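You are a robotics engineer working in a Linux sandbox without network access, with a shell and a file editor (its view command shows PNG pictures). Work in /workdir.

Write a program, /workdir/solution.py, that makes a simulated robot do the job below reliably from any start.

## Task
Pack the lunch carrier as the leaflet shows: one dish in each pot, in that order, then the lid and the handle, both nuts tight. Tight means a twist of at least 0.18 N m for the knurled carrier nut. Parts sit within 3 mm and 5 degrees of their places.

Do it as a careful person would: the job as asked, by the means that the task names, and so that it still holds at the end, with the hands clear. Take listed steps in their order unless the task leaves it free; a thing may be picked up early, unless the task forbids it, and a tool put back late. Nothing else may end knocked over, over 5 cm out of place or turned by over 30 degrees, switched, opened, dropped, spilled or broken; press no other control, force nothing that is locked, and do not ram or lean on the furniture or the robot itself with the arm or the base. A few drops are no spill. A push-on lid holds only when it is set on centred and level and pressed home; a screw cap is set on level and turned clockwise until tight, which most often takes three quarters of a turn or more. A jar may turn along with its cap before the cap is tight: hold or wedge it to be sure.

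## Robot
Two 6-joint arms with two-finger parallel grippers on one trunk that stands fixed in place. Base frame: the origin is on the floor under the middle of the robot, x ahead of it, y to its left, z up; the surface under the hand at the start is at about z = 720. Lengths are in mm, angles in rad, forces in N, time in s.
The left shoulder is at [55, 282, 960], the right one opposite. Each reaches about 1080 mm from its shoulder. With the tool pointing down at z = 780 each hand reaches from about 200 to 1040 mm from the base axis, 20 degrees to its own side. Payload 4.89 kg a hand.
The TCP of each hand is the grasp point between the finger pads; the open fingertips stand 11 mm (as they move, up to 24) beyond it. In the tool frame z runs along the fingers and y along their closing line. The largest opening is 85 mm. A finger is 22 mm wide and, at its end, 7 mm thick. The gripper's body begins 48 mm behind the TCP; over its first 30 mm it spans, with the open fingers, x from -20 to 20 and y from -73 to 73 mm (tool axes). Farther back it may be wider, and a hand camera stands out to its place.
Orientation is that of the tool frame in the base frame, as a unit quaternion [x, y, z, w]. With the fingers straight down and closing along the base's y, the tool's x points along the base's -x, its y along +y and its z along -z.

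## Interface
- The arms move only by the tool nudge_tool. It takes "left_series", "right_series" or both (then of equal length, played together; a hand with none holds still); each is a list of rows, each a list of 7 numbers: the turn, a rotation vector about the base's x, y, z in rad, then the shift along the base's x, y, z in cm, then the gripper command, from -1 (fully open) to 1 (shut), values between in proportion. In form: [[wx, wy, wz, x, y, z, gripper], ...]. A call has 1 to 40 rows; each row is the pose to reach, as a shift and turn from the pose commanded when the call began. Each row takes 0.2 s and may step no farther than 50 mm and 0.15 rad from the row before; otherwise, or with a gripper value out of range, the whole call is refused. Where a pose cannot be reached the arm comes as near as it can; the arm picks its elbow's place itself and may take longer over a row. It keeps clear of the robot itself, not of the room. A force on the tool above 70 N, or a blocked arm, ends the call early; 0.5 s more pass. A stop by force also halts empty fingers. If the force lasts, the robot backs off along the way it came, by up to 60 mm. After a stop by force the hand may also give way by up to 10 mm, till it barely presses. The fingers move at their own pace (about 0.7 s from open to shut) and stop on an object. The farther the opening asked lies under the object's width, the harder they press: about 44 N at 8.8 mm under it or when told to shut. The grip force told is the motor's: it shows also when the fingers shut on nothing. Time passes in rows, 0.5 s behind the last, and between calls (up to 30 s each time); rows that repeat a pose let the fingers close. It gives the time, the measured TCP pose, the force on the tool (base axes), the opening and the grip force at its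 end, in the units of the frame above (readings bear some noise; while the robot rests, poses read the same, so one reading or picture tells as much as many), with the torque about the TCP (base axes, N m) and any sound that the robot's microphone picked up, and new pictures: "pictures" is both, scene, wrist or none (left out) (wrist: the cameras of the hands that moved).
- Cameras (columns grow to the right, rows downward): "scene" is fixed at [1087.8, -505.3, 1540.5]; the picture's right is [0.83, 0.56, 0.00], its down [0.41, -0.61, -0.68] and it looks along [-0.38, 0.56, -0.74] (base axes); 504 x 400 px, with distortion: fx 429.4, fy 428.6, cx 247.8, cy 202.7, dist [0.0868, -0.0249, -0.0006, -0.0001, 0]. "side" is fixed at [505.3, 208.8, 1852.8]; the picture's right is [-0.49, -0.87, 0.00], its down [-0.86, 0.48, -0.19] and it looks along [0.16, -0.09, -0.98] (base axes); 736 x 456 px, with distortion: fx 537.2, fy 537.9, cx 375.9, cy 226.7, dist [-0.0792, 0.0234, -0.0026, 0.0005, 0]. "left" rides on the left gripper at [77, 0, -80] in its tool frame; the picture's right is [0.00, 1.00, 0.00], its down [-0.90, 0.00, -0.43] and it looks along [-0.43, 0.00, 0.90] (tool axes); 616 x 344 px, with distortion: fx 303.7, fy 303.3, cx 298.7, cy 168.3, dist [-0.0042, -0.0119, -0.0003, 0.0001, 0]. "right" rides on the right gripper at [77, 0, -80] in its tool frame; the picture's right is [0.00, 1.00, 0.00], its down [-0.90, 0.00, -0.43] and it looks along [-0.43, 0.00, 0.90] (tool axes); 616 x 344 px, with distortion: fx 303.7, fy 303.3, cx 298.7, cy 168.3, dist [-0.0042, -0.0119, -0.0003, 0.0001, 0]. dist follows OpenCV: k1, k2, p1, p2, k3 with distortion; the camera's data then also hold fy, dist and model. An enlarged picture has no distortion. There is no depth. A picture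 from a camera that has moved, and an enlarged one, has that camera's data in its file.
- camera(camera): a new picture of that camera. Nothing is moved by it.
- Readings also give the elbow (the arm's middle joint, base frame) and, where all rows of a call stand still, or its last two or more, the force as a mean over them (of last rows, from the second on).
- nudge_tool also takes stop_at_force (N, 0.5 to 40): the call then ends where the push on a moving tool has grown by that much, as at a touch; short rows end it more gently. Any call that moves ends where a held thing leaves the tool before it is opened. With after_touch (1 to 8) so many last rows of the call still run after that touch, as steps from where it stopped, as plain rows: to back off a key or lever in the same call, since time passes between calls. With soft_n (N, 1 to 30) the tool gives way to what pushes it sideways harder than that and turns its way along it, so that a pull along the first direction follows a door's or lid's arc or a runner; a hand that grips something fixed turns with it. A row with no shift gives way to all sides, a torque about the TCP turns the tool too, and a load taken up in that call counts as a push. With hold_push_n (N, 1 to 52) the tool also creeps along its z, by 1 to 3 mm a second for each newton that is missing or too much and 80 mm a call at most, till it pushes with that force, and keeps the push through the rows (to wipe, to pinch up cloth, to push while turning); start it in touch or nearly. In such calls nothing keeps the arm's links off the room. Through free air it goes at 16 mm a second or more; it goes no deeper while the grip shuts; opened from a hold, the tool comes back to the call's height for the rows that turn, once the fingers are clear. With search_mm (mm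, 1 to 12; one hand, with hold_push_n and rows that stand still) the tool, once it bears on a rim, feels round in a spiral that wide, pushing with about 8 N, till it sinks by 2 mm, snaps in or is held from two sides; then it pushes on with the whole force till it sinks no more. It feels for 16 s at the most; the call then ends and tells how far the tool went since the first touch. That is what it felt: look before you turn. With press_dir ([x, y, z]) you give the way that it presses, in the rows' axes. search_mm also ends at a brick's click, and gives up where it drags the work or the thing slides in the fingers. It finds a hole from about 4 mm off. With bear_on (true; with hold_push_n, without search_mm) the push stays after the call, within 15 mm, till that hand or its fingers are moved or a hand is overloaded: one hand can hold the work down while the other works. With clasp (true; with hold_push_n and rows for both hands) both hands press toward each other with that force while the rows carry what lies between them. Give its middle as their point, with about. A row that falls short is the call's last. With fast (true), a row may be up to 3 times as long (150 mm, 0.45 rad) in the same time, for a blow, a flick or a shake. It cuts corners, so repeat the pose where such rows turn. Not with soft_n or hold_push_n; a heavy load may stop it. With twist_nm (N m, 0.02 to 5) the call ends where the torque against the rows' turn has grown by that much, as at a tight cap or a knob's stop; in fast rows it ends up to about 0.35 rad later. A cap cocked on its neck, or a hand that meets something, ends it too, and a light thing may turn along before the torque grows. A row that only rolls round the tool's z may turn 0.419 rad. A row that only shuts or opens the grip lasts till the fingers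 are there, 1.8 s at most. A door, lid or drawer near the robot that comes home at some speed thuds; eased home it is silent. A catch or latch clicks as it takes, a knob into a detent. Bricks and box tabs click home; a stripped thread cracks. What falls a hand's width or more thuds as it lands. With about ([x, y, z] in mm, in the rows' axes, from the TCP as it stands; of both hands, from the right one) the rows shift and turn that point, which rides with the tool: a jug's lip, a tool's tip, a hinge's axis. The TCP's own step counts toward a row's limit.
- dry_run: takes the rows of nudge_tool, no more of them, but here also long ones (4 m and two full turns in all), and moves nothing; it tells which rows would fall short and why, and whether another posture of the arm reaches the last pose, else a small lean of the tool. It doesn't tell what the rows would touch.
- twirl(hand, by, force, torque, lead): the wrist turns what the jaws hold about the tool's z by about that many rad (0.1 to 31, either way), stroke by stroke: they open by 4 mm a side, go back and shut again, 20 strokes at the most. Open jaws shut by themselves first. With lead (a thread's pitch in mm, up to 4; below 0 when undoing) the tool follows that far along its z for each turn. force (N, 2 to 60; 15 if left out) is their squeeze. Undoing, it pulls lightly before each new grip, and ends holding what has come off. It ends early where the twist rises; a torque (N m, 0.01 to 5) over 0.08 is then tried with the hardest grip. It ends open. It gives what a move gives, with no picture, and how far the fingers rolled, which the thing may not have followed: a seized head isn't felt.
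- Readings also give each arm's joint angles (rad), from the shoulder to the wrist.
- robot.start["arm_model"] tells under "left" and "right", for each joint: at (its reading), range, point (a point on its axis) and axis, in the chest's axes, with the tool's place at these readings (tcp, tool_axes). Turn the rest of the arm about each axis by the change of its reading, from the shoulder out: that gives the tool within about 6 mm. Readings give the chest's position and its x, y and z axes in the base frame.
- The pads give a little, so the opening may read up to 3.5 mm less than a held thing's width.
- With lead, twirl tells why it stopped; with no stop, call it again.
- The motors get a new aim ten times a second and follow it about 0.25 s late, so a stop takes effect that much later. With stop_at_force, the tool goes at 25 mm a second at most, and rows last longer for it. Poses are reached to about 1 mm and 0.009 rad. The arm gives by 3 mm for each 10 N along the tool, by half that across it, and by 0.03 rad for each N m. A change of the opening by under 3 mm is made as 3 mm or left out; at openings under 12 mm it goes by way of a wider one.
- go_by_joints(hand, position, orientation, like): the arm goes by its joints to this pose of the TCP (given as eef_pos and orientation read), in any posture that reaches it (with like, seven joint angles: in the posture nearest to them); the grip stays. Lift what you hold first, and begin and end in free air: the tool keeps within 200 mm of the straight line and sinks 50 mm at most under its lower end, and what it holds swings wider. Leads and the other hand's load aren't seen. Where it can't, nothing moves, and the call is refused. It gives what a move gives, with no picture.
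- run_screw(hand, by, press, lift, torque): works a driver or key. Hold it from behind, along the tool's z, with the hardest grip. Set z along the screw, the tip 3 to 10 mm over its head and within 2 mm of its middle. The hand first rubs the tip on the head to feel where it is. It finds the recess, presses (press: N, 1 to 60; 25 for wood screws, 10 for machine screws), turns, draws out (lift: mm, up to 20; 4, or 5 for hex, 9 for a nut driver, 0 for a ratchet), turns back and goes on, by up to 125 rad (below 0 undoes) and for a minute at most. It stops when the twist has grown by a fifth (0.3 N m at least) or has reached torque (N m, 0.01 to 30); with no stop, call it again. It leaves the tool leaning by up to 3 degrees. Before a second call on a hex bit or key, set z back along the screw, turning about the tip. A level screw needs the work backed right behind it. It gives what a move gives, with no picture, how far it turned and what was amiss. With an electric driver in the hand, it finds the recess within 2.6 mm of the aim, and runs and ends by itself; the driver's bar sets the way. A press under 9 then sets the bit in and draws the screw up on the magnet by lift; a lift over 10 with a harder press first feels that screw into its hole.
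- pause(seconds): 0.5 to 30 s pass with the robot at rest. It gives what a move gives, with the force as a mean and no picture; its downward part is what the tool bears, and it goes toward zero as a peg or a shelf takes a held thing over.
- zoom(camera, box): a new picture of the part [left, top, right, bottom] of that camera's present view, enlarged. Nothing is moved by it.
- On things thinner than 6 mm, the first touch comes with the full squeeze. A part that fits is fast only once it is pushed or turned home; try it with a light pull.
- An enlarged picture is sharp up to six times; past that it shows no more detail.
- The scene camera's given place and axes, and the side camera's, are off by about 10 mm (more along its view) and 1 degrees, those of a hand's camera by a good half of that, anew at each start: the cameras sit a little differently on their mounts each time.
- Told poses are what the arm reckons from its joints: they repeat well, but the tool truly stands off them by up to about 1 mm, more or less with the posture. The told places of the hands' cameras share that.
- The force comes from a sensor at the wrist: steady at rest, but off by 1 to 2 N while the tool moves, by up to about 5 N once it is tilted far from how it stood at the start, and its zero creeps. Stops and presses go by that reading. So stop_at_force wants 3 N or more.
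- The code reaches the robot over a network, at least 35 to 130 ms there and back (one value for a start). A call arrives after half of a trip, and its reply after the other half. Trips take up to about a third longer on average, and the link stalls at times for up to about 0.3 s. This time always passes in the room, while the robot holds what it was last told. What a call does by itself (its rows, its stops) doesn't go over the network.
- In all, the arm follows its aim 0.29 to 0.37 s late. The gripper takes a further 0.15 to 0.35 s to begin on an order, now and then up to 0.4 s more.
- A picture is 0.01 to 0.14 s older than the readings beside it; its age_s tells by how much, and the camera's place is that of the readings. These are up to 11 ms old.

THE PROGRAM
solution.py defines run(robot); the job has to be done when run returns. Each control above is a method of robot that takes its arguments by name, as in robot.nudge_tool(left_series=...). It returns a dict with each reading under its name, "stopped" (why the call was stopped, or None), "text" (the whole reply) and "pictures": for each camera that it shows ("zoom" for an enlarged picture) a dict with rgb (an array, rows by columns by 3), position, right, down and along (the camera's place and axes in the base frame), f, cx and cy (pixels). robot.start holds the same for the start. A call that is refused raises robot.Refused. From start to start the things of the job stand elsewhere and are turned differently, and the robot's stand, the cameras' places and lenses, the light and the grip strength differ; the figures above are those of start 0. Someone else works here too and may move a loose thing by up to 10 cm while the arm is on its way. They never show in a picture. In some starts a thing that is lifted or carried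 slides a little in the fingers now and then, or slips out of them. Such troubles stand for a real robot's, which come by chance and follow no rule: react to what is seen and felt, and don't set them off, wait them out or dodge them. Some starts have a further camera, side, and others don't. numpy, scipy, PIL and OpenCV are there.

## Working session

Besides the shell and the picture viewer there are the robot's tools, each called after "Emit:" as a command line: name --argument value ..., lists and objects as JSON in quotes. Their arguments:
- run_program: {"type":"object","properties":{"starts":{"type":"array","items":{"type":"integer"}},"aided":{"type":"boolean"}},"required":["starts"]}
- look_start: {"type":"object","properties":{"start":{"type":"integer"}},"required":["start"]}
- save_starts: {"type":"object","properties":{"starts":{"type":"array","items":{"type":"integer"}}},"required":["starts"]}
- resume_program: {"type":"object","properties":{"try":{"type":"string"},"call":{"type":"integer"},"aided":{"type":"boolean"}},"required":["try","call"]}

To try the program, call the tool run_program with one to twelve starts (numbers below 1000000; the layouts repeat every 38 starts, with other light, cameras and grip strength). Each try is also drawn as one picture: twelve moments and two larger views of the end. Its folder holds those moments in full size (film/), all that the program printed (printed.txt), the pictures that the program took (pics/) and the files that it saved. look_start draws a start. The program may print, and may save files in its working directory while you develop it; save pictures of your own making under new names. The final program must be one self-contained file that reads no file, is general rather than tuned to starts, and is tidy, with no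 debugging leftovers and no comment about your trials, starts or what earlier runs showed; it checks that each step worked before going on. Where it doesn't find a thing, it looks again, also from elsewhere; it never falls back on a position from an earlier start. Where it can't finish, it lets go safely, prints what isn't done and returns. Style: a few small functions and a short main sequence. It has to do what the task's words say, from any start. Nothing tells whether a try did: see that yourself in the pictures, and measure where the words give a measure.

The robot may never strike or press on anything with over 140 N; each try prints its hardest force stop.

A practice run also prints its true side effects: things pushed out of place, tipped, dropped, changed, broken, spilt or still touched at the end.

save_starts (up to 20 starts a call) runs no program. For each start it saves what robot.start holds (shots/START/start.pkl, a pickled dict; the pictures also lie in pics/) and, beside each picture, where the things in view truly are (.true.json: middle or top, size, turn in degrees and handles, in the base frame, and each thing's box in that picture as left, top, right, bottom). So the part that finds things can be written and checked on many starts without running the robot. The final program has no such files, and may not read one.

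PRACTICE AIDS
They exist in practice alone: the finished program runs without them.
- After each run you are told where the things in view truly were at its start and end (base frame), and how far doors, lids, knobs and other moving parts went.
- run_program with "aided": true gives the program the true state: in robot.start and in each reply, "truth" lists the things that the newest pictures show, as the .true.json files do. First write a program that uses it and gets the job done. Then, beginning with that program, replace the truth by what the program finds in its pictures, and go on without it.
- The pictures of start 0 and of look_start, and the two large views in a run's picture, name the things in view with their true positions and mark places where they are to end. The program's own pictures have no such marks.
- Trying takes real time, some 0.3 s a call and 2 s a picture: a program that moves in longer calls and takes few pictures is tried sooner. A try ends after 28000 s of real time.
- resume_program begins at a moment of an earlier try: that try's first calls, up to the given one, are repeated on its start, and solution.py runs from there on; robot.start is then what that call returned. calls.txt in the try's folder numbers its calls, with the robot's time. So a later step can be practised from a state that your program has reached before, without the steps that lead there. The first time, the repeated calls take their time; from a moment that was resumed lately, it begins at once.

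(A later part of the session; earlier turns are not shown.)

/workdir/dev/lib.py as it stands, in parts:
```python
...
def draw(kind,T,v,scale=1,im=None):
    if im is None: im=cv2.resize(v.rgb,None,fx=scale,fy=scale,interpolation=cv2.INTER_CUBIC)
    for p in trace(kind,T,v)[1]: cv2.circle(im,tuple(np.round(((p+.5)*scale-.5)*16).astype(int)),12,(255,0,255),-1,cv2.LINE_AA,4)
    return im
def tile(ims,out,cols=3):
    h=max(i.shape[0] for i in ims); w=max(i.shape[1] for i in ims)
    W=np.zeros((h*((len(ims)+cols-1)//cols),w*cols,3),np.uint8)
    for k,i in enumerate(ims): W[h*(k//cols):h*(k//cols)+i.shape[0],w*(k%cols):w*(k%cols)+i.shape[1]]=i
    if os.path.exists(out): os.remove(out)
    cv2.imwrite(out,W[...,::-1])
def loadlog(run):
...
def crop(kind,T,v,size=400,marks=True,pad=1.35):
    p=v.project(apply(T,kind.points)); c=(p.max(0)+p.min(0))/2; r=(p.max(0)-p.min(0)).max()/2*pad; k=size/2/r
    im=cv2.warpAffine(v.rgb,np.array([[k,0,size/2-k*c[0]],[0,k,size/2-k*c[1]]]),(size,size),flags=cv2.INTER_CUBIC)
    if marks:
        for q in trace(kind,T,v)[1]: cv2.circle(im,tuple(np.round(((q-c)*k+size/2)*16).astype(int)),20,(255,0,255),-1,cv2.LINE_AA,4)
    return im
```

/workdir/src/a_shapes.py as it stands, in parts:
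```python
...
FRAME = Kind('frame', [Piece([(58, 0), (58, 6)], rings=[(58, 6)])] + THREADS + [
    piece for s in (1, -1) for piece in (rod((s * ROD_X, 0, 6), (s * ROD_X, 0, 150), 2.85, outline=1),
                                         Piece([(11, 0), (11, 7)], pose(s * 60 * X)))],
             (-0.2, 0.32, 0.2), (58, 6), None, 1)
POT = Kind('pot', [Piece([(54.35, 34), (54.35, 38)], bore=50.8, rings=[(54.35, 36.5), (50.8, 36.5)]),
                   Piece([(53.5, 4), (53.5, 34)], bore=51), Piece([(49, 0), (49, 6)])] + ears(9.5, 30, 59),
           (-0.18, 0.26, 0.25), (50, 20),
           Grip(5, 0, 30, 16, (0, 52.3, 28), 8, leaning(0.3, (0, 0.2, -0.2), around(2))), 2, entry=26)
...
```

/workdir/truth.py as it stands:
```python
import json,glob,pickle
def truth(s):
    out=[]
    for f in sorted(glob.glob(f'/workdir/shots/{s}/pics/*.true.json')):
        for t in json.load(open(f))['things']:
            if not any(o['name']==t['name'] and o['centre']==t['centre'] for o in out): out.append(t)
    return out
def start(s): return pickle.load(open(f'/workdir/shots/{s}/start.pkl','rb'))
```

```bash
cd /workdir && sed -n '/PACK corn/,$p' runs/019_start19/log.txt | grep -E "PLAN|release|>>>|stop|see corn" | cut -c1-200 | head -24; echo; sed -n '/PACK sauce/,/PACK flan/p' runs/019_start17/log.txt | grep -vE "see pot|carrier 0" | cut -c1-250 | head -50
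```

```text
[ 137   215 p53] PLAN corn cake 1 None 1.1s
[ 137   215 p53] PLAN corn cake 1 ('left', array([-0.32, -0.32, -0.79]), array([ 0.  , -0.45,  0.  ])) 1.0s
[ 141   221 p55]  see corn cake left match 0.95 [ 735.1 -319.8  728.4] yaw -32.1 tilt 4.8 ERR [ 0.1  0.1 -1.2] yaw 0.0 tilt 0.8 0.0s
[ 145   227 p56]  see corn cake left match 0.71 [ 733.8 -319.7  729.6] yaw 139.2 tilt 0.0 ERR [-0.2  0.3  0.1] yaw 0.0 tilt -4.0 0.5s
[ 154   249 p56]    stop left stopped in row 8 (left hand): the force on the tool changed  [913.9, 159.4, 756.1] [0.8, 1.0, 1.7] 46.5 []
[ 154   249 p56]    release corn cake [920.31 159.65 729.57] gf 3.3
[ 166   265 p60]  see corn cake left match 0.85 [920.1 160.1 728.5] yaw -6.0 tilt 2.3 ERR [-0.5  1.3 -0. ] yaw 0.0 tilt 2.3 0.6s
[ 166   265 p60] PLAN corn cake 1 None 0.7s
[ 166   265 p60] PLAN corn cake 1 ('left', array([-0.01, -0.06,  0.  ]), array([ 0. , -0.1,  0. ])) 1.0s
[ 170   271 p62]  see corn cake left match 0.89 [920.6 160.1 728.1] yaw -0.8 tilt 0.0 ERR [-0.4  1.1 -0.4] yaw 0.0 tilt 0.0 0.0s
[ 174   276 p63]  see corn cake left match 0.77 [920.8 160.  728.1] yaw -8.9 tilt 0.0 ERR [-0.2  1.  -0.4] yaw 0.0 tilt 0.0 0.1s
[ 177   283 p63]    stop left stopped in row 6 (left hand): the held thing left the tool;  [919.1, 159.9, 753.3] [0.6, 0.0, -0.1] 47.7 []
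[ 181   292 p63]    release corn cake [920.67 160.09 727.02] gf 1.8
[ 193   308 p67]  see corn cake left match 0.69 [921.5 160.9 725.9] yaw -134.2 tilt 0.0 ERR [ 0.5  0.9 -2.6] yaw 0.0 tilt 0.0 0.6s
[ 193   308 p67] PLAN corn cake 1 None 0.7s
[ 193   308 p67] PLAN corn cake 1 ('left', array([ 0. , -0.1,  0. ]), array([ 0. , -0.1,  0. ])) 1.0s
[ 197   314 p69]  see corn cake left match 0.72 [921.8 160.5 725.5] yaw -121.4 tilt 0.0 ERR [ 0.8  0.5 -3. ] yaw 0.0 tilt 0.0 0.6s
[ 201   319 p70]  see corn cake left match 0.64 [922.1 160.2 725.7] yaw -127.1 tilt 1.7 ERR [ 1.2  0.5 -2.8] yaw 0.0 tilt 1.7 0.2s
[ 208   335 p70]    release corn cake [920.65 160.44 726.35] gf 3.2
[ 220   351 p74]  see corn cake left match 0.66 [921.  160.5 726.6] yaw -117.4 tilt 0.0 ERR [ 0.   0.5 -1.9] yaw 0.0 tilt 0.0 0.6s
[ 220   351 p74] PLAN corn cake 1 None 0.7s
[ 220   351 p74] PLAN corn cake 1 ('left', array([ 0. , -0.1,  0. ]), array([ 0. , -0.1,  0. ])) 1.1s
[ 224   357 p76]  see corn cake left match 0.73 [921.3 160.4 726. ] yaw -179.2 tilt 0.0 ERR [ 0.3  0.4 -2.5] yaw 0.0 tilt 0.0 0.6s
[ 228   363 p77]  see corn cake left match 0.62 [921.4 160.1 726.2] yaw 42.7 tilt 0.0 ERR [ 0.4  0.1 -2.3] yaw 0.0 tilt 0.0 0.9s

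[ 285   438 p93] PACK sauce tub
[ 285   438 p93] PLAN sauce tub 1 ('right', array([-0. , -0.1,  0. ]), array([ 0.05, -0.09,  0.48])) 1.2s
[ 294   454 p97]  see sauce tub right match 0.88 [ 784.9 -268.3  732.9] yaw -15.4 tilt 0.0 ERR [ 0.9 -0.3 -1.1] yaw 0.0 tilt 0.0 0.0s
[ 298   459 p98]  see sauce tub right match 0.90 [ 785.1 -268.4  733. ] yaw -15.4 tilt 0.0 ERR [ 1.1 -0.4 -1. ] yaw 0.0 tilt 0.0 0.1s
[ 301   466 p98]    stop right stopped in row 6 (right hand): the held thing left the tool; [784.4, -268.7, 761.2] [0.3, -0.9, 0.2] 47.6 []
[ 302   468 p98]    stop right stopped in row 5 (right hand): the held thing left the tool; [784.2, -268.8, 801.4] [0.6, -0.1, -0.4] 56.4 []
[ 302   468 p98] >>> Trying again: the sauce tub slipped out of the fingers.
[ 315   491 p102]  see sauce tub right match 0.85 [ 784.  -270.   733.8] yaw -171.2 tilt 6.1 ERR [ 0.5  0.  -0.3] yaw 0.0 tilt 6.1 0.2s
[ 315   491 p102] PLAN sauce tub 1 ('right', array([-0.12, -0.05, -0.26]), array([ 0.05, -0.09,  0.48])) 1.4s
[ 323   501 p106]  see sauce tub right match 0.90 [ 784.6 -268.9  732.7] yaw -9.6 tilt 0.0 ERR [ 0.6  0.1 -1.3] yaw 0.0 tilt 0.0 0.1s
[ 327   506 p107]  see sauce tub right match 0.88 [ 784.6 -269.   732.8] yaw -15.4 tilt 0.0 ERR [ 0.6 -0.  -1.2] yaw 0.0 tilt 0.0 0.1s
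[ 335   521 p108]    load ['sauce tub 0.98', 'frame 0.87'] w 47.9 3.8 d [ 0.15 -0.16  0.13] [ 0. -0.  0.] frame d [-0.21  0.05] |  [ 1.1 -0.  -1. ] yaw 0.0 tilt 0.1 |  [ 0.6 -0.2 -0.7] yaw -0.4 tilt 0.0
[ 339   528 p108]    release sauce tub [-0.35  0.05 79.91] gf 3.0
[ 351   542 p112]  see sauce tub right match 0.87 [839.4  29.2 808.5] yaw 24.9 tilt 0.0 ERR [ 1.4 -0.8 -1.5] yaw 0.0 tilt 0.0 0.1s
[ 351   542 p112] PACK pot
[ 351   542 p112] PLAN pot 1 ('left', array([ 0.3 , -0.04,  1.45]), array([-0.01, -0.3 , -0.04])) 0.1s
[ 371   580 p118]    load ['pot 0.84', 'frame 0.92'] w 4.8 39.1 d [-0.34  3.45  3.03] [0.62 0.4  0.59] frame d [0.09 0.29] |  [-0.7  2.7  1.6] yaw -0.1 tilt -1.6 |  [ 0.5  0.4 -0.8] yaw -0.2 tilt 0.0
[ 374   584 p118]    stop left stopped in row 8 (left hand): the force on the tool changed  [837.0, 80.6, 916.7] [-1.1, 1.1, -1.2] 4.8 []
[ 377   587 p119]    load ['pot 0.85', 'frame 0.90'] w 4.8 38.9 d [ 0.22 -0.14  0.23] [-0.46  0.33  0.22] frame d [ 0.19 -0.2 ] |  [-0.1  2.6  1.5] yaw -0.2 tilt -2.2 |  [ 0.6  0.2 -0.8] yaw -0.2 tilt 0.0
[ 380   592 p119]    stop left stopped in row 8 (left hand): the force on the tool changed  [836.1, 80.3, 917.4] [0.1, 1.3, 0.2] 5.3 []
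[ 383   595 p120]    load ['pot 0.85', 'frame 0.91'] w 4.8 38.7 d [-0.15  0.11  0.29] [-0.04  0.03  0.06] frame d [-0.11  0.08] |  [-0.4  2.5  1.2] yaw -0.1 tilt -1.9 |  [ 0.5  0.3 -0.8] yaw -0.2 tilt 0.0
[ 386   600 p120]    stop left stopped in row 6 (left hand): the force on the tool changed  [838.4, 79.6, 919.2] [0.1, 0.9, -0.3] 5.3 []
[ 389   602 p121]    load ['pot 0.83', 'frame 0.87'] w 5.3 38.1 d [-0.14  0.27  0.15] [ 0.24 -0.08  0.45] frame d [-0.09 -0.68] |  [-1.   2.9  1.9] yaw 0.3 tilt -1.5 |  [ 0.4 -0.4 -0.8] yaw -0.6 tilt 0.0
[ 392   607 p121]    stop left stopped in row 7 (left hand): the force on the tool changed  [837.8, 79.6, 917.9] [-0.9, 0.4, 0.9] 4.8 []
[ 395   610 p122]    load ['pot 0.84', 'frame 0.93'] w 4.8 38.6 d [-0.09 -0.1   0.03] [-0.1   0.11 -0.39] frame d [0.1  0.47] |  [-0.8  3.3  1.2] yaw -0.0 tilt -1.8 |  [ 0.5  0.1 -0.8] yaw -0.1 tilt 0.0
[ 398   614 p122]    stop left stopped in row 6 (left hand): the force on the tool changed  [837.2, 78.8, 918.6] [0.0, 0.7, -0.5] 5.3 []
[ 401   617 p123]    load ['pot 0.82', 'frame 0.92'] w 5.3 38.1 d [0.98 0.79 0.36] [ 0.41 -0.58  0.87] frame d [0.08 0.3 ] |  [-0.5  3.8  2.3] yaw 0.7 tilt -1.3 |  [ 0.6  0.4 -0.8] yaw -0.2 tilt 0.0
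[ 404   622 p123]    stop left stopped in row 6 (left hand): the force on the tool changed  [835.5, 79.5, 917.4] [0.0, 0.4, -0.1] 5.3 []
[ 407   625 p124]    load ['pot 0.83', 'frame 0.92'] w 4.8 38.3 d [-0.73 -1.03 -0.41] [-0.39  0.33 -0.74] frame d [ 0.02 -0.22] |  [-0.1  3.5  1.4] yaw -0.0 tilt -1.5 |  [ 0.6  0.1 -0.8] yaw -0.3 tilt 0.0
[ 410   630 p124]    stop left stopped in row 8 (left hand): the force on the tool changed  [840.0, 79.4, 918.6] [-0.3, 0.2, 0.3] 4.8 []
[ 411   632 p124] >>> Trying again: the pot does not go home.
[ 416   642 p124]    stop left stopped in row 6 (left hand): the force on the tool changed  [887.1, 428.4, 774.0] [0.3, 0.0, 1.0] 4.8 []
[ 416   642 p124]    release pot [936.61 426.56 733.18] gf 38.1
[ 428   661 p128] PLAN pot 1 ('left', array([ 0.3 , -0.04,  1.44]), array([-0.01, -0.3 , -0.04])) 0.1s
[ 448   694 p134]    load ['pot 0.83', 'frame 0.92'] w 4.8 38.4 d [-0.91  3.25  3.14] [ 0.78  0.57 -0.06] frame d [-0.1  -0.18] |  [-0.3  2.5  1.5] yaw -0.3 tilt -0.1 |  [ 0.4 -0.1 -1.1] yaw -0.1 tilt 0.0
[ 452   702 p134]    stop left stopped in row 5 (left hand): the force on the tool changed  [836.9, 80.9, 895.9] [-0.6, 1.2, -2.2] 4.8 []
[ 455   706 p135]    load ['pot 0.86', 'frame 0.92'] w 4.8 38.9 d [ 0.27  0.59 -0.58] [ 0.06 -0.12  0.06] frame d [ 0.21 -0.36] |  [0.  2.7 1.3] yaw 0.1 tilt -1.5 |  [ 0.7 -0.5 -1.1] yaw 0.1 tilt 0.0
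[ 458   711 p135]    stop left stopped in row 8 (left hand): the force on the tool changed  [836.1, 79.8, 917.8] [0.0, 1.3, -0.3] 4.8 []
[ 461   714 p136]    load ['pot 0.80', 'frame 0.87'] w 4.8 38.8 d [ 2.47 -0.12 -0.17] [ 0.37 -3.4   1.07] frame d [-0.04  0.17] |  [-0.1  2.4  0.9] yaw -0.6 tilt -0.7 |  [ 0.6  0.7 -1.1] yaw 0.1 tilt 0.0
[ 464   718 p136]    stop left stopped in row 7 (left hand): the force on the tool changed  [838.3, 79.7, 919.9] [0.7, 0.3, 0.8] 4.8 []
[ 467   721 p137]    load ['pot 0.86', 'frame 0.91'] w 4.8 38.4 d [-0.25 -1.23 -0.5 ] [-0.92  0.54 -0.14] frame d [ 0.04 -0.18] |  [0.4 2.  0.2] yaw -0.3 tilt -1.0 |  [ 0.7  0.5 -1.1] yaw 0.2 tilt 0.0
[ 472   732 p137]    stop left stopped in row 5 (left hand): the force on the tool changed  [837.9, 81.2, 883.6] [-0.6, -0.3, 0.7] 4.8 []
[ 475   735 p138]    load ['pot 0.88', 'frame 0.88'] w 4.8 38.4 d [-0.04  0.11 -0.05] [ 0.28  0.09 -0.14] frame d [ 0.06 -0.02] |  [-0.3  1.2  0.9] yaw -1.0 tilt -0.8 |  [ 0.7  0.5 -1.1] yaw 0.3 tilt 0.0
[ 478   740 p138]    stop left stopped in row 8 (left hand): the force on the tool changed  [837.0, 80.1, 919.6] [-1.0, 0.7, -0.5] 4.8 []
[ 481   743 p139]    load ['pot 0.87', 'frame 0.91'] w 4.8 38.1 d [-0.06 -0.26 -0.09] [-0.35  0.05 -0.05] frame d [-0.04 -0.05] |  [0.2 1.3 0.6] yaw -0.6 tilt -1.8 |  [ 0.7  0.5 -1.1] yaw 0.3 tilt 0.0
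[ 484   748 p139]    stop left stopped in row 7 (left hand): the force on the tool changed  [835.4, 81.1, 920.1] [0.4, 1.2, 0.1] 4.8 []
[ 487   751 p140]    load ['pot 0.84', 'frame 0.92'] w 4.8 38.4 d [-0.07  0.81  0.15] [ 0.38 -0.12  0.47] frame d [-0.07 -0.13] |  [0.2 1.9 1.1] yaw -0.2 tilt -1.7 |  [ 0.6  0.3 -1.1] yaw 0.1 tilt 0.0
[ 490   756 p140]    stop left stopped in row 8 (left hand): the force on the tool changed  [840.1, 80.2, 920.0] [0.4, 0.0, 1.4] 4.8 []
[ 491   757 p140] >>> Trying again: the pot does not go home.
[ 496   768 p140]    stop left stopped in row 6 (left hand): the force on the tool changed  [889.6, 430.1, 777.0] [-0.6, 0.0, 0.7] 4.8 []
```

```bash
cd /workdir; ls -l --time-style=full-iso runs/019_start*/{solution.py,log.txt,film.png} runs/015_start*/{solution.py,film.png} | awk '{print $7,$9}' | cut -c1-8,19-; nproc; uptime; ps aux --sort=-%cpu | head -5 | cut -c1-200
```

```text
00:00:00 runs/015_start17/film.png
06:19:12 runs/015_start17/solution.py
00:00:00 runs/015_start19/film.png
06:19:12 runs/015_start19/solution.py
00:00:00 runs/015_start2/film.png
06:19:12 runs/015_start2/solution.py
00:00:00 runs/015_start35/film.png
06:19:12 runs/015_start35/solution.py
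00:00:00 runs/019_start15/film.png
10:00:35 runs/019_start15/log.txt
08:30:09 runs/019_start15/solution.py
00:00:00 runs/019_start17/film.png
10:06:06 runs/019_start17/log.txt
08:30:09 runs/019_start17/solution.py
00:00:00 runs/019_start19/film.png
08:44:44 runs/019_start19/log.txt
08:30:09 runs/019_start19/solution.py
00:00:00 runs/019_start35/film.png
08:37:21 runs/019_start35/log.txt
08:30:09 runs/019_start35/solution.py
2
 14:30:30 up 14:14,  0 users,  load average: 0.00, 0.00, 0.00
USER       PID %CPU %MEM    VSZ   RSS TTY      STAT START   TIME COMMAND
root         1  0.2  0.3  65336 13544 ?        S<Ll 00:16   2:04 /process_api --firecracker-init --addr 0.0.0.0:2024 --max-ws-buffer-size 32768 --block-local-connections --log-vsock-port 5002 --contro
root      4848  0.0  0.0      0     0 ?        I    08:27   0:01 [kworker/0:2-virtio_vsock]
root        15  0.0  0.0      0     0 ?        I    00:16   0:03 [rcu_preempt]
```

```bash
cd /workdir && cat > dev/t11.py <<'EOF'
from lib import *
ims=[]
L=loadlog('019_start35')
for n in (150,159,175):
    e=[e for e in L if e['n']==n and e['kind']=='corn cake'][-1]
    for v in e['get']()[-2:]: ims.append(crop(e['K'],e['T'],v,380,pad=1.5))
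L=loadlog('019_start17')
for n in (371,461):
    e=[e for e in L if e['n']==n and e['kind']=='pot'][-1]; f=[e for e in L if e['n']==n and e['kind']=='frame'][-1]
    v=e['get']()[0]; im=draw(POT,e['T'],v,1.5); ims2=draw(FRAME,f['T'],f['get']()[0],1.5,im); ims.append(ims2)
tile(ims[:5],'/tmp/a.png',5); tile(ims[5:],'/tmp/b.png',2)
a,b=cv2.imread('/tmp/a.png'),cv2.imread('/tmp/b.png'); W=np.zeros((a.shape[0]+b.shape[0],1900,3),np.uint8); W[:380,:a.shape[1]]=a; W[380:,:b.shape[1]]=b; cv2.imwrite('/tmp/a.png',W)
EOF
cd dev && python t11.py
```

```text
(no output)
```

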